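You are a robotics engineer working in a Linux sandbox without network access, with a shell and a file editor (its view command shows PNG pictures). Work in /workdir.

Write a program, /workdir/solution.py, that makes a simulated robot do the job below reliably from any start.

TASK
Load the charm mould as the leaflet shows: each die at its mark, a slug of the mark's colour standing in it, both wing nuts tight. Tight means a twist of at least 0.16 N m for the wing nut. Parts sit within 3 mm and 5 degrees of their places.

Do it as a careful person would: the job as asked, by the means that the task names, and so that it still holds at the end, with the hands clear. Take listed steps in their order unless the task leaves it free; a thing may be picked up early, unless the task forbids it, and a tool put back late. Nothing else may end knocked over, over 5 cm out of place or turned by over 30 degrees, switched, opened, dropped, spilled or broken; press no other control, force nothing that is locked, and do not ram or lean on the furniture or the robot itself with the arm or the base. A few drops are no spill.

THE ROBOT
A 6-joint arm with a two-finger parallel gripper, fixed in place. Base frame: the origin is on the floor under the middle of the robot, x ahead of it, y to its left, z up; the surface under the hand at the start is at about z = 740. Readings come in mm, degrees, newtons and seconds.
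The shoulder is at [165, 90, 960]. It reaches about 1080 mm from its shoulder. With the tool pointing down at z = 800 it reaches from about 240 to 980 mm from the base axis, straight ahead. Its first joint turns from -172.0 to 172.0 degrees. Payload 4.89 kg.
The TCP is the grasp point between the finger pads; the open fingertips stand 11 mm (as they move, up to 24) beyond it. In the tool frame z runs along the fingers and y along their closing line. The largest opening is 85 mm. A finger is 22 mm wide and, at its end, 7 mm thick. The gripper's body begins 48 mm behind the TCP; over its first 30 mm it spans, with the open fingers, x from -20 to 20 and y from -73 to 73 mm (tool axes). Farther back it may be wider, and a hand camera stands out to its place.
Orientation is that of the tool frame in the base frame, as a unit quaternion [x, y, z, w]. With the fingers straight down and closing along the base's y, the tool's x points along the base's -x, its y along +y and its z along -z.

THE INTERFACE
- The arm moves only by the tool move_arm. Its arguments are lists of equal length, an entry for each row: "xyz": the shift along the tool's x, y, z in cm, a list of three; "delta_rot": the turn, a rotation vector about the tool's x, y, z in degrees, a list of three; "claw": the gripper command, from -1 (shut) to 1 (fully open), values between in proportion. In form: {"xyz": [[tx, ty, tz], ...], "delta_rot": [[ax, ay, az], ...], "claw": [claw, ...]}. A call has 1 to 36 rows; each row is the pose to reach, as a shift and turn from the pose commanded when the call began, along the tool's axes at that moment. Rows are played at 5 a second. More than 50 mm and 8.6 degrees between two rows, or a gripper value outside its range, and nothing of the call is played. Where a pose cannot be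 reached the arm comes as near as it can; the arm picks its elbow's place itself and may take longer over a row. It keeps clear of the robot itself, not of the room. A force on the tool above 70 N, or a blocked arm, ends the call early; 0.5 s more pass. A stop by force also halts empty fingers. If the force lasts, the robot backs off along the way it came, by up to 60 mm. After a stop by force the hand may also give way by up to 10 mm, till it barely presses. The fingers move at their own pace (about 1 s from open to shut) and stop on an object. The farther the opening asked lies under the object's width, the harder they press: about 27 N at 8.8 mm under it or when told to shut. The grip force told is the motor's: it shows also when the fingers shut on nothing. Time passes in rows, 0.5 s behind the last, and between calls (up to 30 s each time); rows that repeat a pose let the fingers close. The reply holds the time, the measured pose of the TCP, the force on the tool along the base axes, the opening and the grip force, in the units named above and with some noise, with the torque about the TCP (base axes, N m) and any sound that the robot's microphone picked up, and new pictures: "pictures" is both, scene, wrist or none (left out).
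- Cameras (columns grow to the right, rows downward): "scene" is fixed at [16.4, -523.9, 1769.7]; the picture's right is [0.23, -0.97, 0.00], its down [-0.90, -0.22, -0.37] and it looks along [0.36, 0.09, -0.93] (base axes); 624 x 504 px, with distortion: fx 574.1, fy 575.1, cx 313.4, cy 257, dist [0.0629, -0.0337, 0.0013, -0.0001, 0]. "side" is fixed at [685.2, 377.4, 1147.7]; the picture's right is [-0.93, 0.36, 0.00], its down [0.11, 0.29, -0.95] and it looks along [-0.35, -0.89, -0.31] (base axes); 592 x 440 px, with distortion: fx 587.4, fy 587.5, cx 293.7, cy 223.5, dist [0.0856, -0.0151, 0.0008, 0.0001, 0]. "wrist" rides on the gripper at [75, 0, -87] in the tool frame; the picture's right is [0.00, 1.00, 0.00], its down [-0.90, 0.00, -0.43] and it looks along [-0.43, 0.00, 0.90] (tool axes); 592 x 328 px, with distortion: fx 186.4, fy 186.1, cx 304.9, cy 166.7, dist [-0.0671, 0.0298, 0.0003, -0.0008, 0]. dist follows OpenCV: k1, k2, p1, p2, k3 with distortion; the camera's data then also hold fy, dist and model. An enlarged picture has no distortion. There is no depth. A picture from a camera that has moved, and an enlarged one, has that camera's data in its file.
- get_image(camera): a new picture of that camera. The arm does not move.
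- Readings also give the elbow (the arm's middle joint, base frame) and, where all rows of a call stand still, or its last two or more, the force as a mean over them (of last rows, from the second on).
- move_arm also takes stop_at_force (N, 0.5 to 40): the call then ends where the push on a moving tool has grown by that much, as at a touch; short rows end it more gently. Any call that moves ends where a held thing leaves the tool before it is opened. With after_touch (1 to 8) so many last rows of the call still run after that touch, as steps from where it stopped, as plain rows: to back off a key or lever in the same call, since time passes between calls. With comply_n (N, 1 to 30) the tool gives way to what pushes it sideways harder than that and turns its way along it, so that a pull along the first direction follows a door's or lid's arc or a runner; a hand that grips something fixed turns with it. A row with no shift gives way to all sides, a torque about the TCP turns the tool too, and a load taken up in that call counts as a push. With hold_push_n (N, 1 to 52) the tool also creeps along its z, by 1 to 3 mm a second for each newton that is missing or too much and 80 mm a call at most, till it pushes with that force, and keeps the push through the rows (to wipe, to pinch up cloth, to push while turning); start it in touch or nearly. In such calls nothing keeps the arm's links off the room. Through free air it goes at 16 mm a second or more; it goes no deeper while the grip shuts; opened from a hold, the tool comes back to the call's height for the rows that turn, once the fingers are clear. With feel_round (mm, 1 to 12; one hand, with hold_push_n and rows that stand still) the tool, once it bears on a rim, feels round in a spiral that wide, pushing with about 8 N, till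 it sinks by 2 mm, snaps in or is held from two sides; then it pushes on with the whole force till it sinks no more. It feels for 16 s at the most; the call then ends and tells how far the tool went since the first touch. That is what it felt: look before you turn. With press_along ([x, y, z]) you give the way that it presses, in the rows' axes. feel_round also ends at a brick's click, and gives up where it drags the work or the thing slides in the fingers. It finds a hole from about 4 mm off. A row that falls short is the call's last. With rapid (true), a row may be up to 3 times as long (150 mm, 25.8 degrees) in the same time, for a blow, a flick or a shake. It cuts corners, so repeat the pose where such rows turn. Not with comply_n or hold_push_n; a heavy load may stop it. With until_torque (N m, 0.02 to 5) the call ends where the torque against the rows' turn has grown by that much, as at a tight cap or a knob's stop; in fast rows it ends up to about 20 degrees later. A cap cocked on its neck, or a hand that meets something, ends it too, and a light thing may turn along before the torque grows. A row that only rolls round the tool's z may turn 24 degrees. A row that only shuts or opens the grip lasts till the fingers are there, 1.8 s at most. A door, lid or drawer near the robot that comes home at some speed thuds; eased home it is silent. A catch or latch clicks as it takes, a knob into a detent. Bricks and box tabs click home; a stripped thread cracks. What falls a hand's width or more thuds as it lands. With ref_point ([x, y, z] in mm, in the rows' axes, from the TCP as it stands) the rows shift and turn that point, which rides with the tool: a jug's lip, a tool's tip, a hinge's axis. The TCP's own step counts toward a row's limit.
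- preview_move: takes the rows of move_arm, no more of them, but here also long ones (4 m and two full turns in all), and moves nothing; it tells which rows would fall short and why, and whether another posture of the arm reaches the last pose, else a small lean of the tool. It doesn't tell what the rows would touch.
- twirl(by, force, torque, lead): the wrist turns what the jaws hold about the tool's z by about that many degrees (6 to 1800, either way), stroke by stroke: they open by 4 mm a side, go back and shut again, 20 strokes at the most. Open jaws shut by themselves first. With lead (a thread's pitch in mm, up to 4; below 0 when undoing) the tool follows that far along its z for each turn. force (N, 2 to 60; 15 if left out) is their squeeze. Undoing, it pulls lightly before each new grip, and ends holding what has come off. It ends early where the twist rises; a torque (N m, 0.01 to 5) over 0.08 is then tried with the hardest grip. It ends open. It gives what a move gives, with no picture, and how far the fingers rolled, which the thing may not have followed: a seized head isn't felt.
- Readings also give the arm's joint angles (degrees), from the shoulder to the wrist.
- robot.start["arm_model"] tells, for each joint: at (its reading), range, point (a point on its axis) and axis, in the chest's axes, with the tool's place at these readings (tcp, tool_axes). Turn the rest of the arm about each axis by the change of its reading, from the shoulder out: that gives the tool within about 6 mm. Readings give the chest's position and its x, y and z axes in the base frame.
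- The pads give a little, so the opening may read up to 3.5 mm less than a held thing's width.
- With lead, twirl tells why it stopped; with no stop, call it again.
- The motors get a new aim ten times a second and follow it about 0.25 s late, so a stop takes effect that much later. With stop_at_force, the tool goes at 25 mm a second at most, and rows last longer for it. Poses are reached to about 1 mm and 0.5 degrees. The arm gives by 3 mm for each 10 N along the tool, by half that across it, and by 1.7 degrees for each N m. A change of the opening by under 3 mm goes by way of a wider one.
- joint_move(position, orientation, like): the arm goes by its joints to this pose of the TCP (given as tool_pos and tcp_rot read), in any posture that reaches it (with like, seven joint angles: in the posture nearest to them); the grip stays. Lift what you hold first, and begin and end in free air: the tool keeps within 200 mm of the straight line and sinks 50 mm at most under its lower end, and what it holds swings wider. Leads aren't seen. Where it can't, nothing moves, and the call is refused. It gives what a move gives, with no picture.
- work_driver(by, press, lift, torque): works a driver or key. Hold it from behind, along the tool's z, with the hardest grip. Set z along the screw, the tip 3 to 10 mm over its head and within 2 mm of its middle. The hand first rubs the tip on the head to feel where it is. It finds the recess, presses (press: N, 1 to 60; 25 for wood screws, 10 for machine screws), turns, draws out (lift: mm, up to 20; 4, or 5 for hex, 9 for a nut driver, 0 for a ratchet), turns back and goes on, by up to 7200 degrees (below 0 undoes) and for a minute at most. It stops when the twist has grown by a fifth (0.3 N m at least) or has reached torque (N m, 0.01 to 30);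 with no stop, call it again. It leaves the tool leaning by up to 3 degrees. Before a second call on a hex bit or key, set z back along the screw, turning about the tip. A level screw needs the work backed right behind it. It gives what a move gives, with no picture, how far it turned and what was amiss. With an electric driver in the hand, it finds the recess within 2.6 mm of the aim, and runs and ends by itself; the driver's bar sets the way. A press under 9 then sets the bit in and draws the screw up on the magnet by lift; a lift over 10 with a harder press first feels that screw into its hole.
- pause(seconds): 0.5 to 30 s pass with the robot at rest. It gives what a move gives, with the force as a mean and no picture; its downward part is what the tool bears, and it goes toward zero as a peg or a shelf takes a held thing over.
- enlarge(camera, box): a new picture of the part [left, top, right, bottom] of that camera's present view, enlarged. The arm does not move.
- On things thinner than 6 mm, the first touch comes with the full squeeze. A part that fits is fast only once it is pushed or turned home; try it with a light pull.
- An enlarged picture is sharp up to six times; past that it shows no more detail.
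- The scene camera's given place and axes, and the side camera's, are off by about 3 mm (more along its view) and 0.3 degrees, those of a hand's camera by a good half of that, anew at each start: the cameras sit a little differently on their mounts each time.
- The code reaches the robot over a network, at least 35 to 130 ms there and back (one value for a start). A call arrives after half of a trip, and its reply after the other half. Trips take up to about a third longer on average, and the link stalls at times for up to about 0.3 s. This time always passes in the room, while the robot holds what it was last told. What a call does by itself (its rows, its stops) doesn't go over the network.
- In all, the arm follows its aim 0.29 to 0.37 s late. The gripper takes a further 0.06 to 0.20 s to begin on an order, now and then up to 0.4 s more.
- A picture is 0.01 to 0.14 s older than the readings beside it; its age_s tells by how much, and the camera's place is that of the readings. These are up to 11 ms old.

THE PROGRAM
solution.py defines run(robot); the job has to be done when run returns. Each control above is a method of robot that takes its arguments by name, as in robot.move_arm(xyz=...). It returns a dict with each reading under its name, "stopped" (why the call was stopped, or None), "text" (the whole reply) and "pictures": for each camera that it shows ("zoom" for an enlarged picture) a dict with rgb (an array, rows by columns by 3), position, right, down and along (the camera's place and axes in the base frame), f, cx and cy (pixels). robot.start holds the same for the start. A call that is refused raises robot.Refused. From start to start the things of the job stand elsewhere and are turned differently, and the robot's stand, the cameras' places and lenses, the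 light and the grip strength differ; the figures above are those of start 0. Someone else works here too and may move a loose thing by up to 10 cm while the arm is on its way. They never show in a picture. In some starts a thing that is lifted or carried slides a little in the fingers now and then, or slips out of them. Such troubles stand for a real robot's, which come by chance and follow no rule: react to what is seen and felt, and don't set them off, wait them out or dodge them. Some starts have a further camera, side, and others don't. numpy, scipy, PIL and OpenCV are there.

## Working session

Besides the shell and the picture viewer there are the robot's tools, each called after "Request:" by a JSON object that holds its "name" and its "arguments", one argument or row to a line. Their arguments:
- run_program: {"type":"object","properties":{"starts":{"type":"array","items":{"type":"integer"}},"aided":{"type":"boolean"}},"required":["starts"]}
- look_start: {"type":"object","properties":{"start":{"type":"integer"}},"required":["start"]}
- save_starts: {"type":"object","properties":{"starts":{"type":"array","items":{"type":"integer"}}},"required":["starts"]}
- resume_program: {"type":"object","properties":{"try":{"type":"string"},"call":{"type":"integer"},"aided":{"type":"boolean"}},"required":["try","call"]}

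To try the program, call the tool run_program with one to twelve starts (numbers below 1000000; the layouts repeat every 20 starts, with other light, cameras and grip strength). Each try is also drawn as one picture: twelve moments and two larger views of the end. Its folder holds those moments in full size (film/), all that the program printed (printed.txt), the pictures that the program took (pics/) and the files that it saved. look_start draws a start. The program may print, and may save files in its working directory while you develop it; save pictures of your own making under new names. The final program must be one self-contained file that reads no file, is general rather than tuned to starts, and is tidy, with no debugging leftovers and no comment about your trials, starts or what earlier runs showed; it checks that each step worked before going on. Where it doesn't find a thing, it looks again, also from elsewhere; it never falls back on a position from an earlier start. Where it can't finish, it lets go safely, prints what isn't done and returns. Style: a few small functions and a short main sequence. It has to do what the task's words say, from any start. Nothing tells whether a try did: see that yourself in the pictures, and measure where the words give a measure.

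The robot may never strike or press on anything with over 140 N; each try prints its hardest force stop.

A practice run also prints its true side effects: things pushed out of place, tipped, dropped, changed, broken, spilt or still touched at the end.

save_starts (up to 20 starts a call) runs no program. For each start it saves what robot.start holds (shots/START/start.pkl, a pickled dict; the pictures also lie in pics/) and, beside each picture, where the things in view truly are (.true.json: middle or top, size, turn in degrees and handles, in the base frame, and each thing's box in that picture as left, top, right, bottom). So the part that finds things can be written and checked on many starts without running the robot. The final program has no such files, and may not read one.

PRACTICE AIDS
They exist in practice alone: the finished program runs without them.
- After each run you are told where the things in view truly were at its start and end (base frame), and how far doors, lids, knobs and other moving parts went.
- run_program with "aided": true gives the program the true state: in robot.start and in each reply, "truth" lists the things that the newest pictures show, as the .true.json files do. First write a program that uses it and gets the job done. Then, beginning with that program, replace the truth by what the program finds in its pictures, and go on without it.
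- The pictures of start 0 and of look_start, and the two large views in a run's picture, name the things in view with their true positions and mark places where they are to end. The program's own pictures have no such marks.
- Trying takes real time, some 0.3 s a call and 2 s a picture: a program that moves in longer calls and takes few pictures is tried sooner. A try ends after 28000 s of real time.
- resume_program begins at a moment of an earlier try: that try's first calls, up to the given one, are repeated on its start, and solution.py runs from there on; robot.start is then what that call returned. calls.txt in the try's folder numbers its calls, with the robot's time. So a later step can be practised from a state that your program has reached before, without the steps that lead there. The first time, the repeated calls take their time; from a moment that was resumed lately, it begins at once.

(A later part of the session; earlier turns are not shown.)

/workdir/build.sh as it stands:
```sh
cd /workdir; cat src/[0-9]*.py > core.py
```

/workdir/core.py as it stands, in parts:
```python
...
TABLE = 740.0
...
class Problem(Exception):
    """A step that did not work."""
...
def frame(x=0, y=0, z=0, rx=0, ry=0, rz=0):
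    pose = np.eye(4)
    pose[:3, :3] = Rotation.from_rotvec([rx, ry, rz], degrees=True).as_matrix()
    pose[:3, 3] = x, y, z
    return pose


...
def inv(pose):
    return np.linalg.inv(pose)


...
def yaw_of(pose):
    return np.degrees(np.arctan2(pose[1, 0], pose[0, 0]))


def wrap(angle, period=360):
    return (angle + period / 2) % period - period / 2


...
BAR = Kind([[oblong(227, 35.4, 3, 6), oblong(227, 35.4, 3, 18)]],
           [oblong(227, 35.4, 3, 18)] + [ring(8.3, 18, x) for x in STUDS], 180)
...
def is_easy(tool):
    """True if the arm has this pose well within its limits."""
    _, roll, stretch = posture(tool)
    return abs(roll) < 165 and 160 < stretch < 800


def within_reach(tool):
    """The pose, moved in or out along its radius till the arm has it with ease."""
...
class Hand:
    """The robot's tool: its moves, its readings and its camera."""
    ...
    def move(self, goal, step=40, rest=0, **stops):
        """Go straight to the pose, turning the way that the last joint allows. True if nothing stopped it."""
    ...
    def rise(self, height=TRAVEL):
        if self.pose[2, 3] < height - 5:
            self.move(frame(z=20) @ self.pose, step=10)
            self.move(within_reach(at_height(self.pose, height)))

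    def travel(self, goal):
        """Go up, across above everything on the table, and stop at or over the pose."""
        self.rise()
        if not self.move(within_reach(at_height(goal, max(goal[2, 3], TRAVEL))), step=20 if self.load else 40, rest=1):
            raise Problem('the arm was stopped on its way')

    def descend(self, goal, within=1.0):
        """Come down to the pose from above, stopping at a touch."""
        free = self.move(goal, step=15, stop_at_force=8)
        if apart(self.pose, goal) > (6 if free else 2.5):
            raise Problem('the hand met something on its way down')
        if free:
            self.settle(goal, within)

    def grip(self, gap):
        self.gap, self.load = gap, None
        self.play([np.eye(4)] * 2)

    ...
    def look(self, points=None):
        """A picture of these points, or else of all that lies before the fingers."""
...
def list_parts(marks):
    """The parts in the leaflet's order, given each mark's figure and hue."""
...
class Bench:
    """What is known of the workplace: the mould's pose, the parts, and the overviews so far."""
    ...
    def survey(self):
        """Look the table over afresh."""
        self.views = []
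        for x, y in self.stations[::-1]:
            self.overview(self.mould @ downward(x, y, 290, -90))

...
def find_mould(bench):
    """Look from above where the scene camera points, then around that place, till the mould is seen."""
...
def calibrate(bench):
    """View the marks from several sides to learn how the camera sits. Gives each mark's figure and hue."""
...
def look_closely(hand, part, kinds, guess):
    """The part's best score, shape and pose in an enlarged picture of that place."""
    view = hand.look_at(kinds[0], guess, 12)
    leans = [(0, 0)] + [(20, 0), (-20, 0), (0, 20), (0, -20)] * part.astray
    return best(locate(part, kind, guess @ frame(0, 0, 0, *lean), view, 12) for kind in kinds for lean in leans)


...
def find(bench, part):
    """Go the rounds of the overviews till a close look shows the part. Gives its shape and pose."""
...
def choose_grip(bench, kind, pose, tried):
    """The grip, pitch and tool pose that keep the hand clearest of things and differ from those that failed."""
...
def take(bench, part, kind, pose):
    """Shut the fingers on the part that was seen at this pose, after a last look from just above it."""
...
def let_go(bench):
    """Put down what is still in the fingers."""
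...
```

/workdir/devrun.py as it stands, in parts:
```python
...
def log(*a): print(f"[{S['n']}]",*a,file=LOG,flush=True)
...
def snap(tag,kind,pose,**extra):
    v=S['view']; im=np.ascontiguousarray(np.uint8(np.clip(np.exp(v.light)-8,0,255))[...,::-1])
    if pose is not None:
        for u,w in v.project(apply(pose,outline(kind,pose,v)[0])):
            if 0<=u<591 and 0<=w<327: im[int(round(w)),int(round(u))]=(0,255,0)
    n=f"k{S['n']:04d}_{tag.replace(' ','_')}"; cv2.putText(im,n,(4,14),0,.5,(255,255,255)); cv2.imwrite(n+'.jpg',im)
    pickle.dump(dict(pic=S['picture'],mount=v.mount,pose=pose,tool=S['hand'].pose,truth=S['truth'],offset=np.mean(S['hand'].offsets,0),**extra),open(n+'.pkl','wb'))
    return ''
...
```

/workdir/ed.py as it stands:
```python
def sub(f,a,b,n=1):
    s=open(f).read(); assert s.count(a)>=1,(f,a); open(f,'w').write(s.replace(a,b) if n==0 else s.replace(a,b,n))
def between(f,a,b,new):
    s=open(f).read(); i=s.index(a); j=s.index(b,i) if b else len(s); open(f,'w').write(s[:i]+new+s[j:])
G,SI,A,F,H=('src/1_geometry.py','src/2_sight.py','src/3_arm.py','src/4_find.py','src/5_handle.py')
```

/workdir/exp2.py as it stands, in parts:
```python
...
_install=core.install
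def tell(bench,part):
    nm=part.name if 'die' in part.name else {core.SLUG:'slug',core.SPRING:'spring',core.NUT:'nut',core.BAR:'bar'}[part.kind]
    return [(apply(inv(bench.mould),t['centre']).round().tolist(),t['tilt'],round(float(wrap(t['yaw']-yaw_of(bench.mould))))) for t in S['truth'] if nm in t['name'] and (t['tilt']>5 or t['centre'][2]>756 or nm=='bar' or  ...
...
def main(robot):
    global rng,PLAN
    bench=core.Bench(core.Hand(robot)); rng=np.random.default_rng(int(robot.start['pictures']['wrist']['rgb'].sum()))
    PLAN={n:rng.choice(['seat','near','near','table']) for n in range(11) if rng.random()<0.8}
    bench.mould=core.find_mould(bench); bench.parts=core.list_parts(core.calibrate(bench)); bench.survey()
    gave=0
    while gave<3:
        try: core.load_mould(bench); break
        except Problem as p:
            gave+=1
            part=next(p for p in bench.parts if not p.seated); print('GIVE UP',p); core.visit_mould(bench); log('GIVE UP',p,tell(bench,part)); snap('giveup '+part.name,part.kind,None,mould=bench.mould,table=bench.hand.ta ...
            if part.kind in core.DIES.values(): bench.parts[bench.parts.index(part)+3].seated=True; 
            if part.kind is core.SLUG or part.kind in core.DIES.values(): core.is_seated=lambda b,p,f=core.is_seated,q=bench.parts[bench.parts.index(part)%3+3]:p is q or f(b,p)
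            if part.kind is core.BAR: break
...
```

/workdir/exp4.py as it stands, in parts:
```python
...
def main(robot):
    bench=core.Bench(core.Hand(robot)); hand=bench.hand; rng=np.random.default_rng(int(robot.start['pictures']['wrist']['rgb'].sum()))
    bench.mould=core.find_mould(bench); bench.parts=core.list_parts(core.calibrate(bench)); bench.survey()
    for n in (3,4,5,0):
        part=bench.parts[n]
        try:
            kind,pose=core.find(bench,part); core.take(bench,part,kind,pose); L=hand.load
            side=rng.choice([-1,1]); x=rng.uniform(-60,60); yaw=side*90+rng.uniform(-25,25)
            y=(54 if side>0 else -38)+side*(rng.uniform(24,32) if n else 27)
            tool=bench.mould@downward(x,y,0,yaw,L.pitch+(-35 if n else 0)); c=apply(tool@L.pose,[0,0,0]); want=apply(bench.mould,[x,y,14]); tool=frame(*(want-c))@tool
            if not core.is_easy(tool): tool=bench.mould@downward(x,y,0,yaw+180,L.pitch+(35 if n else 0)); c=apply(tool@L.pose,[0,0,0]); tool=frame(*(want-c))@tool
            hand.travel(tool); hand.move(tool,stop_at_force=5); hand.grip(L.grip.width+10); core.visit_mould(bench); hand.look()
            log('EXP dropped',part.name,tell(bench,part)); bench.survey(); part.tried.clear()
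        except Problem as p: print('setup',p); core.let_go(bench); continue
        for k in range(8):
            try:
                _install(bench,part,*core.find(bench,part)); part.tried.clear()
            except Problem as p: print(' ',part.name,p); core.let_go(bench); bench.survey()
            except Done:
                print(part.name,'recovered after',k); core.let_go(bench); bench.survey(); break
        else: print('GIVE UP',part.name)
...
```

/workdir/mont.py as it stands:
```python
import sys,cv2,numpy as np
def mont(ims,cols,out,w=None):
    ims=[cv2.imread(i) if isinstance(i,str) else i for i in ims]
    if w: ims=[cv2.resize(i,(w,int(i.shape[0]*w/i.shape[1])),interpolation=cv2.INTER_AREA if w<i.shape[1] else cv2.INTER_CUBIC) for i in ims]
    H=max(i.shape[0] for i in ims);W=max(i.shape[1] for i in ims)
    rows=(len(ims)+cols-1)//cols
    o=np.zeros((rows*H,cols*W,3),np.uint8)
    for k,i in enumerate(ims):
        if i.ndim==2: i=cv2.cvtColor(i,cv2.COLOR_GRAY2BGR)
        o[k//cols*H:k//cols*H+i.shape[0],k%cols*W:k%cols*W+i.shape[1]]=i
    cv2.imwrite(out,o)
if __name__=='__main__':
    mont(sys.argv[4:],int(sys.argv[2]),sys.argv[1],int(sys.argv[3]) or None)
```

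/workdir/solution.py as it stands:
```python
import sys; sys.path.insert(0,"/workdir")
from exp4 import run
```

```bash
cd /workdir; python3 ev.py runs/027_start302 | cut -c1-165 | head -52; python3 ev.py runs/027_start303 | cut -c1-165 | grep -B3 -A6 MOVED; grep -c ROUGH runs/027*/log.txt
```

```text
[45] find slug for the flower SLUG truth plastic slug d=[0.34 -0.19 -0.02] yaw 0.0 tilt 0 sc [1.0, 0.41]
    w14 tips 9 fits True roll -48 stretch 541 lean 0 at [286. 112. -0.]
   [61] EXP dropped slug for the flower [([65.0, 73.0, 7.0], 90, -100)]
[82] find slug for the flower FALLEN_SLUG truth plastic slug d=[0.41 -1.22 -0.15] yaw 89.3 tilt 90 sc [0.43, 0.82]
    w25.811818998280614 tips 2 ROUGH fits False roll 160 stretch 455 lean 0 at [66. 74. -0.]
   [100] set_down None
[113] find slug for the flower FALLEN_SLUG truth plastic slug d=[0.32 -0.79 -0.16] yaw -89.7 tilt 90 sc [0.51, 0.93]
    w14 tips 2 fits False roll -17 stretch 480 lean 40 at [177. -114. -0.]
  ! [124] mv 10 {'stop_at_force': 8} t202.7 [438.8, -30.5, 875.3] j6 84.8 F[-1.2, -1.0, 0.1] T[0.0, 0.0, -0.04] g0.0 stopped in row 5: the held thing left
   [125] set_down PROBLEM it slipped out of the fingers
[146] find slug for the flower FALLEN_SLUG truth plastic slug d=[0.98 -1.62 -0.15] yaw 89.7 tilt 90 sc [0.42, 0.93]
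    w14 tips 2 fits False roll -160 stretch 163 lean 40 at [101. -105. -0.]
   [149] take PROBLEM the hand met something on its way down
[172] find slug for the flower FALLEN_SLUG truth plastic slug d=[1.03 -1.38 -0.14] yaw 89.9 tilt 90 sc [0.44, 0.79]
    w25.811818998280614 tips 2 ROUGH fits False roll -4 stretch 273 lean 0 at [101. -105. -0.]
   [192] set_down None
[197] find slug for the flower FALLEN_SLUG truth plastic slug d=[1.03 -1.24 -0.15] yaw 89.9 tilt 90 sc [0.6, 0.91]
    w14 tips 2 fits False roll 49 stretch 301 lean 40 at [26. -114. -0.]
   [211] set_down None
[216] find slug for the flower SLUG truth plastic slug d=[1.14 -1.1 -0.02] yaw 0.0 tilt 0 sc [1.08, 0.6]
    w14 tips 9 fits True roll 33 stretch 264 lean 0 at [87. -114. -0.]
  MOVED None SLUG [438.48 -55.63 740. 0. 0. 0.] sc [0.11] truth plastic slug d=[-1.88 44.05 -0.02] yaw 0.0 tilt 0
[233] find slug for the flower SLUG truth plastic slug d=[0.96 -0.98 -0.01] yaw 0.0 tilt 0 sc [1.09, 0.68]
    w14 tips 9 fits True roll -5 stretch 277 lean 0 at [145. -112. -0.]
   [250] set_down None
[270] find slug for the star SLUG truth plastic slug d=[-0.38 -0.4 -0.01] yaw 0.0 tilt 0 sc [1.1, 0.59]
    w14 tips 9 fits True roll -15 stretch 544 lean 0 at [83. 160. -0.]
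   [289] EXP dropped slug for the star [([62.0, -90.0, 7.0], 90, -164)]
[302] find slug for the star FALLEN_SLUG truth plastic slug d=[0.92 -0.81 -0.13] yaw -89.7 tilt 90 sc [0.48, 0.98]
    w14 tips 2 fits False roll -27 stretch 475 lean 40 at [63. -88. -0.]
   [319] set_down None
[331] find slug for the star SLUG truth plastic slug d=[0.13 -0.95 -0.01] yaw 0.0 tilt 180 sc [1.14, 0.4]
    w14 tips 9 fits True roll 2 stretch 299 lean 0 at [215. -114. -0.]
   [351] set_down None
[364] find slug for the heart SLUG truth plastic slug d=[0.63 -0.89 -0.01] yaw 0.0 tilt 0 sc [1.08, 0.58]
    w14 tips 9 fits True roll 33 stretch 456 lean 0 at [180. 58. -0.]
   [383] EXP dropped slug for the heart [([148.0, -166.0, 11.0], 180, 124), ([50.0, 76.0, 7.0], 90, -7)]
[402] find slug for the heart FALLEN_SLUG truth plastic slug d=[-0.1 -0.8 -0.13] yaw 89.7 tilt 90 sc [0.13, 1.03]
    w14 tips 2 fits False roll -5 stretch 652 lean 40 at [50. 77. -0.]
   [407] take PROBLEM the hand met something on its way down
[420] find slug for the heart FALLEN_SLUG truth plastic slug d=[-0.25 -0.67 -0.13] yaw 89.9 tilt 90 sc [0.2, 1.01]
    w14 tips 2 fits False roll -7 stretch 457 lean 0 at [50. 77. -0.]
   [437] set_down None
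[448] find slug for the heart FALLEN_SLUG truth plastic slug d=[0.85 -1.17 -0.13] yaw -89.8 tilt 90 sc [0.58, 0.95]
    w14 tips 2 fits False roll 52 stretch 292 lean 40 at [1. -113. -0.]
  ! [462] mv 20 {} t793.3 [439.0, 34.7, 926.3] j6 22.7 F[-0.6, 0.5, 0.7] T[-0.02, -0.06, 0.0] g0.1 stopped in row 10: the held thing left the tool; the co
   [463] set_down PROBLEM it slipped out of the fingers
[474] find slug for the heart SLUG truth plastic slug d=[0.46 -0.62 -0.01] yaw 0.0 tilt 0 sc [1.03, 0.41]
    w14 tips 9 fits True roll 25 stretch 250 lean 0 at [-58. -140. -0.]
   [490] set_down None
[503] find flower die DIE truth flower die d=[0.66 -0.72 -0.01] yaw 0.5 tilt 0 sc [1.2, 0.37, 0.45]
    w42 tips 9 fits True roll 27 stretch 483 lean 0 at [-299. -7. -0.]
   [178] set_down None
[183] find slug for the star SLUG truth plastic slug d=[0.69 -0.04 0.04] yaw 0.0 tilt 180 sc [1.06, 0.44]
    w14 tips 9 fits True roll -75 stretch 236 lean 0 at [-89. -163. 0.]
  MOVED None SLUG [399.23 145.08 740. 0. 0. 0.] sc [0.12] truth plastic slug d=[97.69 35.61 0.04] yaw 0.0 tilt 180
[199] find slug for the star SLUG truth plastic slug d=[0.22 -0.89 0.05] yaw 0.0 tilt 180 sc [1.12, 0.48]
    w14 tips 9 fits True roll -5 stretch 217 lean 15 at [-64. -251. 0.]
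   [213] set_down None
[218] find slug for the star SLUG truth plastic slug d=[0.78 -0.73 0.06] yaw 0.0 tilt 180 sc [1.09, 0.45]
    w14 tips 9 fits True roll 16 stretch 237 lean 0 at [-96. -165. 0.]
   [231] set_down None
runs/027_start302/log.txt:2
runs/027_start303/log.txt:0
runs/027_start306/log.txt:0
runs/027_start313/log.txt:0
```

```bash
cd /workdir && for n in 146 402; do awk "/^\[$n\] choose_grip/{p=1} p{print; n++} n>7{exit}" runs/027_start302/log.txt | cut -c1-230; done; python3 mont.py v/a.png 2 592 $(ls runs/027_start302/k040[3-6]_close*.jpg) $(ls runs/027_start302/k042[1-6]_close*.jpg)
```

```text
[146] choose_grip FALLEN_SLUG w14 tips 2  fits False roll -160 stretch 163 lean 40 at [ 101. -105.   -0.] cpu 0.9
    [147] move_arm 20 {} t234.9 [438.7, -17.0, 939.6] j6 -134.6 F[0.7, -0.4, 0.6] T[-0.02, 0.02, 0.0] g23.8 
    [148] move_arm 4 {} t236.4 [435.8, -46.6, 925.4] j6 -164.7 F[0.0, 0.1, 0.0] T[-0.01, 0.0, -0.02] g23.8 
    [149] move_arm 9 {'stop_at_force': 8} t238.9 [435.3, -48.3, 883.9] j6 -165.0 F[-0.2, 1.2, 0.4] T[-0.01, 0.0, 0.03] g23.8 
[149] take PROBLEM the hand met something on its way down
    [150] move_arm 3 {} t240.3 [435.6, -48.1, 904.6] j6 -165.0 F[-0.9, -0.3, -0.9] T[-0.03, 0.04, -0.04] g23.8 
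    [151] move_arm 1 {} t241.2 [435.9, -47.4, 924.3] j6 -164.8 F[-0.1, 0.4, -0.1] T[0.0, -0.01, 0.01] g23.8 
    [152] move_arm 20 {} t246.0 [634.2, 162.0, 1017.8] j6 -15.2 F[0.4, -0.5, -0.6] T[0.01, 0.02, -0.02] g23.8 
[402] choose_grip FALLEN_SLUG w14 tips 2  fits False roll -5 stretch 652 lean 40 at [50. 77. -0.] cpu 0.8
    [403] move_arm 7 {} t691.3 [644.9, -6.5, 926.7] j6 -4.1 F[-0.1, 0.4, -0.4] T[0.0, -0.01, -0.01] g23.6 
    [404] move_arm 9 {'stop_at_force': 8} t697.1 [644.8, -9.1, 800.4] j6 -4.3 F[-0.5, -0.1, -0.1] T[-0.03, -0.03, -0.02] g23.6 
[405] look_closely slug for the heart sure FALLEN_SLUG [630.39  -4.36 740.     0.     0.   173.37] sc [1.06] truth plastic slug d=[ 0.05  0.35 -0.13] yaw -89.6 tilt 90 est 0.0 cpu 0.2
    [406] move_arm 2 {'stop_at_force': 8} t698.8 [644.4, -5.9, 783.6] j6 -3.9 F[-0.9, -0.8, -0.6] T[0.01, 0.01, 0.01] g23.6 
    [407] move_arm 2 {'stop_at_force': 8} t700.1 [644.0, -6.6, 778.4] j6 -4.8 F[0.0, -0.3, 0.1] T[-0.03, 0.0, -0.04] g23.6 stopped in row 2: the force on the tool changed by as much as was asked; the commanded pose now lies on the
[407] take PROBLEM the hand met something on its way down
    [408] move_arm 3 {} t701.5 [645.1, -5.7, 797.7] j6 -4.7 F[0.1, 0.7, -0.7] T[-0.03, 0.0, 0.0] g23.6 
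```

View /workdir/v/a.png

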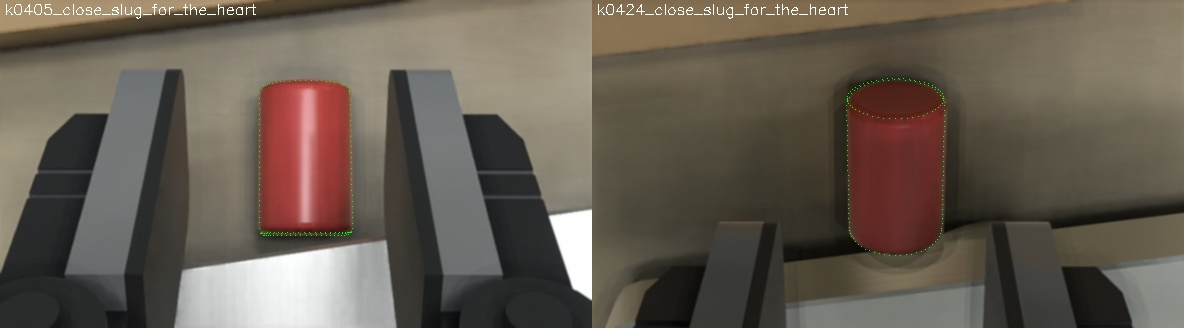

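```bash
cd /workdir && python3 - <<'EOF'
from ed import *
sub(A,"160 < stretch < 800","180 < stretch < 800")
EOF
sh build.sh; cat > exp5.py <<'EOF'
"dev experiment: leave the bar leaning on things, then let the program recover it"
import sys; sys.path.insert(0,"/workdir")
import devrun, core
from devrun import *
from exp2 import tell, _install
class Done(Exception): pass
def insert(bench,part): raise Done
core.insert=insert
def main(robot):
    bench=core.Bench(core.Hand(robot)); hand=bench.hand; rng=np.random.default_rng(int(robot.start['pictures']['wrist']['rgb'].sum()))
    bench.mould=core.find_mould(bench); bench.parts=core.list_parts(core.calibrate(bench)); bench.survey()
    part=bench.parts[6]
    for how in rng.permutation(['end','rail','nut'])[:2]:
        try:
            nut=core.find(bench,bench.parts[9])[1] if how=='nut' else None
            kind,pose=core.find(bench,part); core.take(bench,part,kind,pose); L=hand.load
            if how=='end': place=bench.mould@frame(rng.uniform(-50,50),-22,17,rz=-90+rng.uniform(-50,50))@frame(105)
            if how=='rail': place=bench.mould@frame(rng.uniform(-60,60),63,9,rz=rng.uniform(-3,3))
            if how=='nut': place=frame(*nut[:2,3],TABLE+17,rz=yaw_of(bench.mould)+rng.uniform(-20,20))@frame(70)
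            tool=core.within_reach(L.tool(place))
            hand.travel(tool); hand.move(tool,step=15,stop_at_force=5); hand.grip(L.grip.width+20); hand.rise(TABLE+290); hand.look()
            log('EXP dropped',how,tell(bench,part)); print(how,tell(bench,part)); snap('drop',BAR,None); bench.survey(); part.tried.clear()
        except Problem as p: print('setup',p); core.let_go(bench); continue
        for k in range(6):
            try: s=core.find(bench,part)
            except Problem as p: print('GIVE UP',p); return
            try: _install(bench,part,*s); part.tried.clear()
            except Problem as p: print(' ',part.name,p); core.let_go(bench); bench.survey()
            except Done:
                print(part.name,'recovered after',k); core.let_go(bench); bench.survey(); break
        else: print('GIVE UP',part.name); return
def run(robot): devrun.run(robot,main)
EOF
printf 'import sys; sys.path.insert(0,"/workdir")\nfrom exp5 import run\n' > solution.py; python3 -c "import exp5"
```

```text
(no output)
```

Request:
{"name": "run_program", "arguments": {
  "starts": [302,306,313,303],
  "aided": true
}}

```text
start 302: the program ran to its end; ended at 651 s after 228 calls; force stops 1, the hardest at 70 N; side effects: none; picture: runs/028_start302/film.png
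truly, at the start (base frame, mm): flower die middle [545.0, 344.0, 751.0], turned -5.0 degrees; plastic slug middle [665.0, -241.0, 751.0], turned 164.0 degrees; star die middle [393.0, 184.0, 751.0], turned 119.0 degrees; plastic slug middle [714.0, -38.0, 751.0], turned -170.0 degrees; heart die middle [684.0, 293.0, 751.0], turned 90.0 degrees; plastic slug middle [611.0, -135.0, 751.0], turned 66.0 degrees; press bar middle [659.0, 64.0, 749.0], turned -89.0 degrees; die spring middle [751.0, -14.0, 752.0], turned -87.0 degrees; die spring middle [737.0, -212.0, 752.0], turned 158.0 degrees; wing nut middle [697.0, -131.0, 750.0], turned -134.0 degrees; wing nut middle [656.0, -307.0, 750.0], turned -146.0 degrees; flower centre middle [530.0, 400.0, 746.0], turned -90.0 degrees; flower centre middle [530.0, 470.0, 746.0], turned -90.0 degrees; flower centre middle [530.0, 540.0, 746.0], turned -90.0 degrees; ladybird middle [600.0, 400.0, 746.0], turned -60.0 degrees; flower centre middle [600.0, 470.0, 746.0], turned -90.0 degrees
truly, at the end (base frame, mm): flower die middle [545.0, 344.0, 751.0], turned -5.0 degrees; plastic slug middle [665.0, -241.0, 751.0], turned 164.0 degrees; star die middle [393.0, 184.0, 751.0], turned 119.0 degrees; plastic slug middle [714.0, -38.0, 751.0], turned -170.0 degrees; heart die middle [684.0, 293.0, 751.0], turned 90.0 degrees; plastic slug middle [611.0, -135.0, 751.0], turned 66.0 degrees; press bar middle [362.0, -160.0, 749.0], turned -99.0 degrees; die spring middle [751.0, -14.0, 752.0], turned -87.0 degrees; die spring middle [737.0, -212.0, 752.0], turned 158.0 degrees; wing nut middle [697.0, -131.0, 750.0], turned -134.0 degrees; wing nut middle [656.0, -307.0, 750.0], turned -146.0 degrees; mould base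 middle [553.0, 45.0, 792.0], turned -90.0 degrees
rail [([49.0, 68.0, 15.0], 25, 0)]
  press bar the fingers did not shut on it
press bar recovered after 2
setup it slipped out of the fingers

start 306: the program ran to its end; ended at 1653 s after 591 calls; force stops 0; side effects: none; picture: runs/028_start306/film.png
truly, at the start (base frame, mm): flower die middle [491.0, -255.0, 751.0], turned 162.0 degrees; plastic slug middle [226.0, -578.0, 751.0], turned 150.0 degrees; star die middle [359.0, -287.0, 751.0], turned 85.0 degrees; plastic slug middle [257.0, -637.0, 751.0], turned -48.0 degrees; heart die middle [665.0, -411.0, 751.0], turned 0.0 degrees; plastic slug middle [329.0, -339.0, 751.0], turned 3.0 degrees; press bar middle [484.0, -630.0, 749.0], turned -139.0 degrees; die spring middle [366.0, -609.0, 752.0], turned 131.0 degrees; die spring middle [640.0, -508.0, 752.0], turned -58.0 degrees; wing nut middle [282.0, -783.0, 750.0], turned 73.0 degrees; wing nut middle [329.0, -725.0, 750.0], turned 2.0 degrees; flower centre middle [693.0, -198.0, 746.0], turned -135.0 degrees
truly, at the end (base frame, mm): flower die middle [491.0, -255.0, 751.0], turned 162.0 degrees; plastic slug middle [226.0, -578.0, 751.0], turned 150.0 degrees; star die middle [359.0, -287.0, 751.0], turned 85.0 degrees; plastic slug middle [257.0, -637.0, 751.0], turned -48.0 degrees; heart die middle [665.0, -411.0, 751.0], turned 0.0 degrees; plastic slug middle [329.0, -339.0, 751.0], turned 3.0 degrees; press bar middle [519.0, -500.0, 755.0], turned 45.0 degrees; die spring middle [366.0, -609.0, 752.0], turned 131.0 degrees; die spring middle [640.0, -508.0, 752.0], turned -58.0 degrees; wing nut middle [283.0, -783.0, 750.0], turned 71.0 degrees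; wing nut middle [329.0, -725.0, 750.0], turned 2.0 degrees; mould base middle [458.0, -465.0, 792.0], turned -135.0 degrees; flower centre middle [693.0, -198.0, 746.0], turned -135.0 degrees; ladybird middle [742.0, -248.0, 746.0], turned -105.0 degrees; tall stem middle [815.0, -387.0, 818.0], turned -135.0 degrees; flower centre middle [742.0, -149.0, 746.0], turned -135.0 degrees
nut [([420.0, 111.0, 19.0], 8, 4)]
  press bar it is not where it was seen
  press bar it is not where it was seen
  press bar it is not where it was seen
  press bar it is not where it was seen
press bar recovered after 5
rail [([-19.0, 68.0, 15.0], 25, -180)]
  press bar it is not where it was seen
  press bar it is not where it was seen
  press bar it is not where it was seen
  press bar it is not where it was seen
  press bar it is not where it was seen
  press bar it is not where it was seen
GIVE UP press bar

start 313: the program ran to its end; ended at 924 s after 345 calls; force stops 0; side effects: none; picture: runs/028_start313/film.png
truly, at the start (base frame, mm): flower die middle [475.0, 213.0, 751.0], turned -161.0 degrees; plastic slug middle [430.0, -264.0, 751.0], turned -20.0 degrees; star die middle [349.0, 72.0, 751.0], turned 76.0 degrees; plastic slug middle [546.0, -213.0, 751.0], turned 147.0 degrees; heart die middle [609.0, 185.0, 751.0], turned -172.0 degrees; plastic slug middle [458.0, -92.0, 751.0], turned -93.0 degrees; press bar middle [750.0, -8.0, 749.0], turned 92.0 degrees; die spring middle [689.0, -341.0, 752.0], turned -117.0 degrees; die spring middle [714.0, -215.0, 752.0], turned 148.0 degrees; wing nut middle [665.0, -115.0, 750.0], turned -99.0 degrees; wing nut middle [590.0, -271.0, 750.0], turned -37.0 degrees
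truly, at the end (base frame, mm): flower die middle [475.0, 213.0, 751.0], turned -161.0 degrees; plastic slug middle [430.0, -264.0, 751.0], turned -20.0 degrees; star die middle [349.0, 72.0, 751.0], turned 76.0 degrees; plastic slug middle [546.0, -213.0, 751.0], turned 147.0 degrees; heart die middle [609.0, 185.0, 751.0], turned -172.0 degrees; plastic slug middle [458.0, -92.0, 751.0], turned -93.0 degrees; press bar middle [364.0, -212.0, 749.0], turned 89.0 degrees; die spring middle [689.0, -341.0, 752.0], turned -117.0 degrees; die spring middle [714.0, -215.0, 752.0], turned 148.0 degrees; wing nut middle [665.0, -115.0, 750.0], turned -99.0 degrees; wing nut middle [590.0, -271.0, 750.0], turned -37.0 degrees; mould base middle [553.0, -5.0, 792.0], turned -90.0 degrees; flower centre middle [530.0, 350.0, 746.0], turned -90.0 degrees; ladybird middle [600.0, 350.0, 746.0], turned -60.0 degrees; tall stem middle [750.0, 303.0, 818.0], turned -90.0 degrees; flower centre middle [530.0, 420.0, 746.0], turned -90.0 degrees
rail [([46.0, 67.0, 15.0], 26, -180)]
  press bar it is not where it was seen
  press bar it is not where it was seen
  press bar the fingers did not shut on it
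press bar recovered after 4
end [([-0.0, -122.0, 15.0], 5, -109)]
press bar recovered after 0

start 303: the program ran to its end; ended at 1778 s after 521 calls; force stops 0; side effects: none; picture: runs/028_start303/film.png
truly, at the start (base frame, mm): flower die middle [464.0, 229.0, 751.0], turned -41.0 degrees; plastic slug middle [443.0, -171.0, 751.0], turned 32.0 degrees; star die middle [422.0, 32.0, 751.0], turned -94.0 degrees; plastic slug middle [486.0, -21.0, 751.0], turned -169.0 degrees; heart die middle [590.0, 250.0, 751.0], turned 138.0 degrees; plastic slug middle [479.0, -63.0, 751.0], turned -109.0 degrees; press bar middle [706.0, 45.0, 749.0], turned -90.0 degrees; die spring middle [709.0, -121.0, 752.0], turned 130.0 degrees; die spring middle [646.0, 161.0, 752.0], turned 67.0 degrees; wing nut middle [670.0, -177.0, 750.0], turned -43.0 degrees; wing nut middle [693.0, -290.0, 750.0], turned -149.0 degrees; mould base middle [553.0, 45.0, 792.0], turned -90.0 degrees
truly, at the end (base frame, mm): flower die middle [464.0, 229.0, 751.0], turned -41.0 degrees; plastic slug middle [443.0, -171.0, 751.0], turned 32.0 degrees; star die middle [422.0, 32.0, 751.0], turned -94.0 degrees; plastic slug middle [486.0, -21.0, 751.0], turned -169.0 degrees; heart die middle [590.0, 250.0, 751.0], turned 138.0 degrees; plastic slug middle [479.0, -63.0, 751.0], turned -109.0 degrees; press bar middle [365.0, -208.0, 749.0], turned 90.0 degrees; die spring middle [709.0, -121.0, 752.0], turned 130.0 degrees; die spring middle [673.0, 162.0, 752.0], turned 74.0 degrees; wing nut middle [670.0, -177.0, 750.0], turned -43.0 degrees; wing nut middle [693.0, -289.0, 750.0], turned -149.0 degrees; mould base middle [553.0, 45.0, 792.0],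 turned -90.0 degrees
rail [([-30.0, 68.0, 15.0], 26, 0)]
  press bar the fingers did not shut on it
press bar recovered after 1
nut [([404.0, 140.0, 19.0], 8, -178)]
  press bar it is not where it was seen
  press bar it is not where it was seen
  press bar it is not where it was seen
  press bar it is not where it was seen
  press bar it is not where it was seen
GIVE UP press bar
```

```bash
cd /workdir; python3 ev.py runs/028_start306 | cut -c1-175 | sed -n '3,34p'; python3 ev.py runs/028_start302 | cut -c1-200 | sed -n '3,20p'; grep -B4 -A3 "above 70\|exceed\|70 N" runs/028_start302/log.txt | cut -c1-220 | head -14
```

```text
    w36 tips 4 fits True roll 73 stretch 648 lean 0 at [97. 135. 0.]
   [69] EXP dropped nut [([420.0, 111.0, 19.0], 8, 4)]
[106] find press bar BAR truth press bar d=[5.22 3.19 -10.01] yaw -1.2 tilt 8 sc [0.79, 0.54]
    w36 tips 4 fits True roll 46 stretch 744 lean 0 at [414. 112. 0.]
  MOVED None BAR [241.84 -837.37 740. 0. 0. 47.9] sc [0.69] truth press bar d=[4.5 2.46 -10.01] yaw -1.1 tilt 8
[150] find press bar BAR truth press bar d=[5.05 3. -10.] yaw -1.3 tilt 8 sc [0.78, 0.46]
    w36 tips 4 fits True roll -135 stretch 751 lean 0 at [414. 112. 0.]
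  MOVED None BAR [241.34 -838.01 740. 0. 0. 48.02] sc [0.63] truth press bar d=[4.01 1.84 -10.] yaw -1.0 tilt 8
[193] find press bar BAR truth press bar d=[4.95 3.22 -9.99] yaw -1.3 tilt 8 sc [0.79, 0.55]
    w36 tips 4 fits True roll 49 stretch 707 lean -15 at [414. 112. 0.]
  MOVED None BAR [231.92 -848.68 740. 0. 0. 47.38] sc [0.49] truth press bar d=[-5.4 -8.85 -9.99] yaw -1.6 tilt 8
[236] find press bar BAR truth press bar d=[5.19 3.11 -10.] yaw -1.3 tilt 8 sc [0.8, 0.52]
    w36 tips 4 fits False roll 48 stretch 719 lean 0 at [414. 112. 0.]
   [250] set_down None
[262] find press bar BAR truth press bar d=[0.31 -0.39 -0.01] yaw 0.1 tilt 0 sc [1.2, 0.57]
    w36 tips 4 fits True roll 42 stretch 418 lean 0 at [251. -165. 0.]
  MOVED None BAR [156.54 -513.11 740. 0. 0. 51.45] sc [0.07] truth press bar d=[41.22 -24.26 -0.] yaw 6.4 tilt 0
[278] find press bar BAR truth press bar d=[0.88 -0.41 0.] yaw 0.3 tilt 0 sc [0.97, 0.57]
    w36 tips 4 fits True roll -145 stretch 381 lean 0 at [259. -224. 0.]
   [293] set_down None
[316] find press bar BAR truth press bar d=[-0.06 0.54 0.] yaw 0.2 tilt 0 sc [0.91, 0.61]
    w36 tips 4 fits True roll 63 stretch 390 lean 0 at [56. -115. 0.]
   [332] EXP dropped rail [([-19.0, 68.0, 15.0], 25, -180)]
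[368] find press bar BAR truth press bar d=[3.08 0.47 -5.99] yaw -0.0 tilt 25 sc [0.83, 0.56]
    w36 tips 14 fits False roll 76 stretch 570 lean 0 at [-21. 69. 0.]
  MOVED None BAR [519.43 -501.85 740. 0. 0. 45.37] sc [0.61] truth press bar d=[1.14 -1.99 -5.99] yaw 0.4 tilt 25
[410] find press bar BAR truth press bar d=[1.34 -1.05 -5.99] yaw -0.0 tilt 25 sc [0.84, 0.54]
    w36 tips 14 fits False roll -104 stretch 570 lean 0 at [-19. 69. 0.]
  MOVED None BAR [518.73 -502.56 740. 0. 0. 44.76] sc [0.66] truth press bar d=[0.44 -2.68 -5.99] yaw -0.2 tilt 25
[451] find press bar BAR truth press bar d=[1.33 -1.07 -5.99] yaw -0.0 tilt 25 sc [0.81, 0.56]
    w36 tips 14 fits False roll 71 stretch 577 lean 15 at [-19. 69. 0.]
  MOVED None BAR [528.89 -494.35 740. 0. 0. 45.02] sc [0.64] truth press bar d=[10.61 5.53 -5.99] yaw 0.0 tilt 25
   [54] EXP dropped rail [([49.0, 68.0, 15.0], 25, 0)]
[127] find press bar BAR truth press bar d=[3.83 -3.8 -5.98] yaw -0.1 tilt 25 sc [0.57, 0.55]
    w36 tips 14 fits False roll 76 stretch 453 lean 0 at [52. 72. 0.]
   [137] take PROBLEM the fingers did not shut on it
[150] find press bar BAR truth press bar d=[0.3 -0.09 0.02] yaw -0.2 tilt 0 sc [0.93, 0.7]
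    w36 tips 14 fits False roll 76 stretch 458 lean 0 at [49. 76. 0.]
   [169] set_down None
[176] find press bar BAR truth press bar d=[-0.2 -0.05 0.02] yaw -0.2 tilt 0 sc [0.93, 0.61]
    w36 tips 4 fits True roll 59 stretch 267 lean 0 at [126. -114. 0.]
   [191] set_down None
[209] find left wing nut NUT truth wing nut d=[0.17 -0.38 -0.28] yaw 0.5 tilt 0 sc [0.79, 0.31, 0.42, 0.36]
[216] find press bar BAR truth press bar d=[-0.17 -0.18 0.01] yaw -0.0 tilt 0 sc [0.94, 0.66]
    w36 tips 4 fits True roll 40 stretch 219 lean 0 at [205. -189. 0.]
  ! [227] mv 18 {} t648.8 [375.3, -155.1, 923.3] j6 41.4 F[0.8, -0.7, -0.9] T[0.04, 0.06, -0.02] g0.1 stopped in row 3: the held thing left the tool; the 
    [132] move_arm 2 {'stop_at_force': 8} t443.2 [623.8, -10.8, 783.1] j6 75.6 F[0.2, -0.3, 0.3] T[0.0, 0.01, -0.03] g46.2 
    [133] move_arm 1 {'stop_at_force': 8} t444.2 [624.7, -10.9, 786.1] j6 75.4 F[-0.4, -0.5, -0.3] T[0.0, -0.03, 0.04] g46.2 
    [134] move_arm 1 {'stop_at_force': 8} t445.1 [623.7, -10.7, 785.3] j6 75.1 F[0.5, 0.2, -0.1] T[0.0, -0.02, 0.02] g46.2 
    [135] move_arm 1 {'stop_at_force': 8} t446.3 [624.9, -9.8, 776.5] j6 75.7 F[0.3, 0.1, 1.1] T[0.01, -0.02, -0.01] g46.2 
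    [136] move_arm 2 {} t447.9 [625.3, -9.9, 786.8] j6 75.5 F[-1.7, 0.31, 6.52] T[-0.05, -0.23, -0.02] g21.6 stopped in row 2: the force on the tool passed its limit at 70 N (the readings are from after the stop); the c
    [137] move_arm 2 {} t450.0 [625.4, -9.7, 786.7] j6 75.5 F[0.14, 0.2, 1.13] T[0.02, 0.0, 0.0] g46.3 
[137] take PROBLEM the fingers did not shut on it
    [138] move_arm 3 {} t451.3 [625.0, -9.3, 805.6] j6 75.5 F[0.2, -0.2, 0.3] T[-0.01, 0.0, 0.01] g46.3 
```

```bash
cd /workdir && python3 - <<'EOF'
from ed import *
between(H,"def take(","    hand.descend(frame(z=kind.height + 4",'''def confirm(hand, part, kind, pose):
    """The part's pose in a last look from just above the place where it was seen."""
    score, _, now = look_closely(hand, part, [kind], pose)
    if score < part.least - 0.08 and not part.astray:
        part.astray = True
        score, _, now = look_closely(hand, part, [kind], pose)
    twist = wrap(yaw_of(now) - yaw_of(pose), kind.period) if kind.period else 0
    if score < part.least - 0.08 or np.hypot(*(now - pose)[:2, 3]) > 7 + 5 * part.astray or abs(twist) > 30:
        raise Problem('it is not where it was seen')
    return frame(*now[:3, 3], rz=yaw_of(pose) + twist)


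def take(bench, part, kind, pose):
    """Shut the fingers on the part that was seen at this pose."""
    hand = bench.hand
    grip, pitch, tool = choose_grip(bench, kind, pose, part.tried)
    hand.gap = grip.width + 10
    lookout = frame(z=kind.height + 20 - grip.tips + max(grip.shift, 3)) @ tool @ frame(-grip.shift)
    hand.travel(lookout)
    part.tried.append(tool)
    hand.descend(lookout, 2)
    now = confirm(hand, part, kind, pose)
    tool = now @ inv(pose) @ tool
''')
EOF
sh build.sh; awk 'length>120' core.py; sed -i "s/rng.permutation(\['end','rail','nut'\])\[:2\]/rng.permutation(['rail','nut'])/" exp5.py
```

```text
(no output)
```

Request:
{"name": "run_program", "arguments": {
  "starts": [306,303],
  "aided": true
}}

```text
start 306: the program ran to its end; ended at 1647 s after 561 calls; force stops 1, the hardest at 70 N; side effects: none; picture: runs/029_start306/film.png
truly, at the start (base frame, mm): flower die middle [491.0, -255.0, 751.0], turned 162.0 degrees; plastic slug middle [226.0, -578.0, 751.0], turned 150.0 degrees; star die middle [359.0, -287.0, 751.0], turned 85.0 degrees; plastic slug middle [257.0, -637.0, 751.0], turned -48.0 degrees; heart die middle [665.0, -411.0, 751.0], turned 0.0 degrees; plastic slug middle [329.0, -339.0, 751.0], turned 3.0 degrees; press bar middle [484.0, -630.0, 749.0], turned -139.0 degrees; die spring middle [366.0, -609.0, 752.0], turned 131.0 degrees; die spring middle [640.0, -508.0, 752.0], turned -58.0 degrees; wing nut middle [282.0, -783.0, 750.0], turned 73.0 degrees; wing nut middle [329.0, -725.0, 750.0], turned 2.0 degrees; flower centre middle [693.0, -198.0, 746.0], turned -135.0 degrees
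truly, at the end (base frame, mm): flower die middle [491.0, -255.0, 751.0], turned 162.0 degrees; plastic slug middle [226.0, -578.0, 751.0], turned 150.0 degrees; star die middle [359.0, -287.0, 751.0], turned 85.0 degrees; plastic slug middle [257.0, -637.0, 751.0], turned -48.0 degrees; heart die middle [665.0, -411.0, 751.0], turned 0.0 degrees; plastic slug middle [329.0, -339.0, 751.0], turned 3.0 degrees; press bar middle [212.0, -476.0, 749.0], turned 45.0 degrees; die spring middle [366.0, -609.0, 752.0], turned 131.0 degrees; die spring middle [640.0, -508.0, 752.0], turned -58.0 degrees; wing nut middle [282.0, -783.0, 750.0], turned 73.0 degrees; wing nut middle [329.0, -725.0, 750.0], turned 2.0 degrees; mould base middle [458.0, -465.0, 792.0], turned -135.0 degrees; flower centre middle [693.0, -198.0, 746.0], turned -135.0 degrees; ladybird middle [742.0, -248.0, 746.0], turned -105.0 degrees; tall stem middle [815.0, -387.0, 818.0], turned -135.0 degrees; flower centre middle [742.0, -149.0, 746.0], turned -135.0 degrees
nut [([343.0, 99.0, 28.0], 4, 5)]
  press bar it is not where it was seen
press bar recovered after 2
rail [([-21.0, 66.0, 15.0], 26, -180)]
  press bar the fingers did not shut on it
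  press bar the fingers did not shut on it
  press bar the fingers did not shut on it
  press bar the fingers did not shut on it
press bar recovered after 5

start 303: the program ran to its end; ended at 820 s after 228 calls; force stops 0; side effects: none; picture: runs/029_start303/film.png
truly, at the start (base frame, mm): flower die middle [464.0, 229.0, 751.0], turned -41.0 degrees; plastic slug middle [443.0, -171.0, 751.0], turned 32.0 degrees; star die middle [422.0, 32.0, 751.0], turned -94.0 degrees; plastic slug middle [486.0, -21.0, 751.0], turned -169.0 degrees; heart die middle [590.0, 250.0, 751.0], turned 138.0 degrees; plastic slug middle [479.0, -63.0, 751.0], turned -109.0 degrees; press bar middle [706.0, 45.0, 749.0], turned -90.0 degrees; die spring middle [709.0, -121.0, 752.0], turned 130.0 degrees; die spring middle [646.0, 161.0, 752.0], turned 67.0 degrees; wing nut middle [670.0, -177.0, 750.0], turned -43.0 degrees; wing nut middle [693.0, -290.0, 750.0], turned -149.0 degrees; mould base middle [553.0, 45.0, 792.0], turned -90.0 degrees
truly, at the end (base frame, mm): flower die middle [464.0, 229.0, 751.0], turned -41.0 degrees; plastic slug middle [443.0, -171.0, 751.0], turned 32.0 degrees; star die middle [422.0, 32.0, 751.0], turned -94.0 degrees; plastic slug middle [486.0, -21.0, 751.0], turned -169.0 degrees; heart die middle [590.0, 250.0, 751.0], turned 138.0 degrees; plastic slug middle [479.0, -63.0, 751.0], turned -109.0 degrees; press bar middle [641.0, 75.0, 758.0], turned -92.0 degrees; die spring middle [709.0, -121.0, 752.0], turned 130.0 degrees; die spring middle [662.0, 161.0, 752.0], turned 68.0 degrees; wing nut middle [670.0, -177.0, 750.0], turned -43.0 degrees; wing nut middle [693.0, -290.0, 750.0], turned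 -149.0 degrees; mould base middle [553.0, 45.0, 792.0], turned -90.0 degrees
setup it is not where it was seen
rail [([-30.0, 68.0, 15.0], 26, 0)]
  press bar the fingers did not shut on it
GIVE UP the press bar was not found
```

```bash
cd /workdir; python3 ev.py runs/029_start306 | cut -c1-175 | sed -n '3,34p'; python3 ev.py runs/029_start303 | cut -c1-175 | head -12;  grep look_closely runs/029_start303/log.txt | tail -22 | cut -c1-200 | sed 's/  */ /g' | awk 'NR%2==0'; python3 mont.py v/a.png 3 500 $(ls runs/029_start303/k*close*bar.jpg | tail -12 | awk 'NR%2==0')
```

```text
    w36 tips 4 fits True roll 73 stretch 648 lean 0 at [97. 135. -0.]
   [65] EXP dropped nut [([343.0, 99.0, 28.0], 4, 5)]
[84] find press bar BAR truth wing nut d=[4.95 1.3 -0.87] yaw -24.0 tilt 0 sc [0.78, 0.55]
    w36 tips 4 fits True roll 48 stretch 701 lean 0 at [344. 104. -0.]
  MOVED None BAR [289.29 -775.42 740. 0. 0. 51.78] sc [0.63] truth wing nut d=[7.97 7.39 -0.89] yaw -21.2 tilt 0
[155] find press bar BAR truth press bar d=[0.03 0.2 -0.5] yaw -0.1 tilt 4 sc [0.3, 0.36]
    w36 tips 4 fits True roll 47 stretch 698 lean 0 at [344. 99. 18.]
   [170] set_down None
[180] find press bar BAR truth press bar d=[1.52 1.35 0.08] yaw -0.2 tilt 0 sc [0.96, 0.55]
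    w36 tips 4 fits True roll 47 stretch 392 lean 0 at [204. -166. -0.]
   [195] set_down None
[208] find press bar BAR truth press bar d=[0.73 0.72 0.07] yaw -0.3 tilt 0 sc [0.9, 0.59]
    w36 tips 4 fits True roll -135 stretch 400 lean 0 at [205. -165. -0.]
   [225] EXP dropped rail [([-21.0, 66.0, 15.0], 26, -180)]
[301] find press bar BAR truth press bar d=[13.1 2.07 -5.93] yaw -0.4 tilt 26 sc [0.31, 0.33]
    w36 tips 14 fits False roll 78 stretch 574 lean 0 at [-31. 74. -0.]
   [309] take PROBLEM the fingers did not shut on it
[347] find press bar BAR truth press bar d=[0.95 -1.26 -5.93] yaw -0.1 tilt 25 sc [0.83, 0.54]
    w36 tips 14 fits False roll 66 stretch 588 lean 28 at [-20. 69. -0.]
   [358] take PROBLEM the fingers did not shut on it
[397] find press bar BAR truth press bar d=[1.83 -1.48 -5.94] yaw 0.1 tilt 24 sc [0.82, 0.52]
    w36 tips 14 fits False roll 76 stretch 570 lean 0 at [-20. 70. -0.]
   [405] take PROBLEM the fingers did not shut on it
[486] find press bar BAR truth press bar d=[5.55 0.2 -5.95] yaw 0.1 tilt 23 sc [0.41, 0.44]
    w36 tips 14 fits False roll 77 stretch 573 lean 0 at [-24. 72. -0.]
   [494] take PROBLEM the fingers did not shut on it
[514] find press bar BAR truth press bar d=[0.65 0.63 0.04] yaw -0.3 tilt 0 sc [0.97, 0.67]
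    w36 tips 14 fits False roll 76 stretch 578 lean 0 at [-21. 77. -0.]
   [529] set_down None
[537] find press bar BAR truth press bar d=[1.2 0.8 0.04] yaw -0.0 tilt 0 sc [1.01, 0.56]
    w36 tips 4 fits True roll 48 stretch 380 lean 0 at [175. -164. -0.]
   [551] set_down None
[46] find left wing nut NUT truth wing nut d=[0.58 0.81 -0.25] yaw 0.2 tilt 0 sc [0.84, 0.26, 0.28, 0.29]
[53] find press bar BAR truth press bar d=[0.18 1.13 -0.] yaw 0.5 tilt 0 sc [0.9, 0.69]
    w36 tips 4 fits True roll 82 stretch 536 lean 0 at [-0. 153. 0.]
  MOVED None BAR [720.4 54.27 740. -0. -0. -96.78] sc [0.23] truth press bar d=[-12.2 -44.3 -0.01] yaw -8.8 tilt 0
[62] find press bar BAR truth press bar d=[-0.05 0.57 -0.01] yaw -0.2 tilt 0 sc [0.97, 0.65]
    w36 tips 4 fits True roll 86 stretch 569 lean 0 at [-53. 180. 0.]
   [76] EXP dropped rail [([-30.0, 68.0, 15.0], 26, 0)]
[152] find press bar BAR truth press bar d=[1.27 0.78 -4.64] yaw 1.6 tilt 26 sc [0.37, 0.4]
    w36 tips 14 fits False roll 70 stretch 455 lean 28 at [-31. 69. 2.]
   [160] take PROBLEM the fingers did not shut on it
[228] find PROBLEM the press bar was not found sc [0.58]
[135] look_closely press bar ASTRAY weak BAR [618.64 76.79 747.26 0. 0. 90.26] sc [0.3, 0.29] truth press bar d=[-0.95 0.32 1.26] yaw 0.3 tilt 26 est 0.0 cpu 2.5
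[137] look_closely press bar ASTRAY weak BAR [619.09 77.04 745.99 0. 0. 90.24] sc [0.32, 0.28] truth press bar d=[-0.5 0.57 -0.02] yaw 0.2 tilt 26 est 0.0 cpu 2.5
[141] look_closely press bar ASTRAY weak BAR [614.99 69.85 756.89 0. 0. 90.18] sc [0.31, 0.27] truth press bar d=[-4.61 -6.63 10.89] yaw 0.2 tilt 26 est 0.0 cpu 2.6
[145] look_closely press bar ASTRAY weak BAR [618.87 77.08 746.28 0. 0. 90.17] sc [0.36, 0.38] truth press bar d=[-0.74 0.61 0.28] yaw 0.2 tilt 26 est 0.0 cpu 2.6
[147] look_closely press bar ASTRAY weak BAR [618.94 77.11 746.2 0. 0. 90.17] sc [0.14, 0.28] truth press bar d=[-0.67 0.66 0.2 ] yaw 0.2 tilt 26 est 0.0 cpu 2.6
[151] look_closely press bar ASTRAY sure BAR [620.96 77.25 741.18 0. 0. -88.34] sc [0.45, 0.27] truth press bar d=[ 1.36 0.8 -4.82] yaw 1.7 tilt 26 est 0.0 cpu 2.9
[156] look_closely press bar ASTRAY weak BAR [624.89 79.14 741.99 0. 0. 90.4 ] sc [0.58] truth press bar d=[ 5.28 2.68 -4.02] yaw 0.4 tilt 26 est 0.0 cpu 1.3
[190] look_closely press bar None BAR [954.43 311.43 740. 0. 0. 2.15] sc [0.55, 0.38] truth tall stem d=[204.83 -42.04 -68.98] yaw -87.9 tilt 0 est 0.0 cpu 0.5
[214] look_closely press bar ASTRAY None FLIPPED_BAR [646.66 79.15 740. 0. 0. 102.72] sc [0.39, 0.41] truth press bar d=[ 6.04 3.67 -9.47] yaw 14.7 tilt 90 est 0.0 cpu 4.4
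[220] look_closely press bar ASTRAY None BAR [809.69 66.08 758.01 0. 0. 87.72] sc [0.38, 0.35] truth leaflet d=[ -87.93 -45.39 -105.95] yaw -1.3 tilt 0 est 0.0 cpu 2.9
[222] look_closely press bar ASTRAY None BAR [634.11 79.31 740. 0. 0. 90.12] sc [0.4, 0.46] truth press bar d=[-6.51 3.85 -8.96] yaw 2.1 tilt 90 est 0.0 cpu 3.2
```

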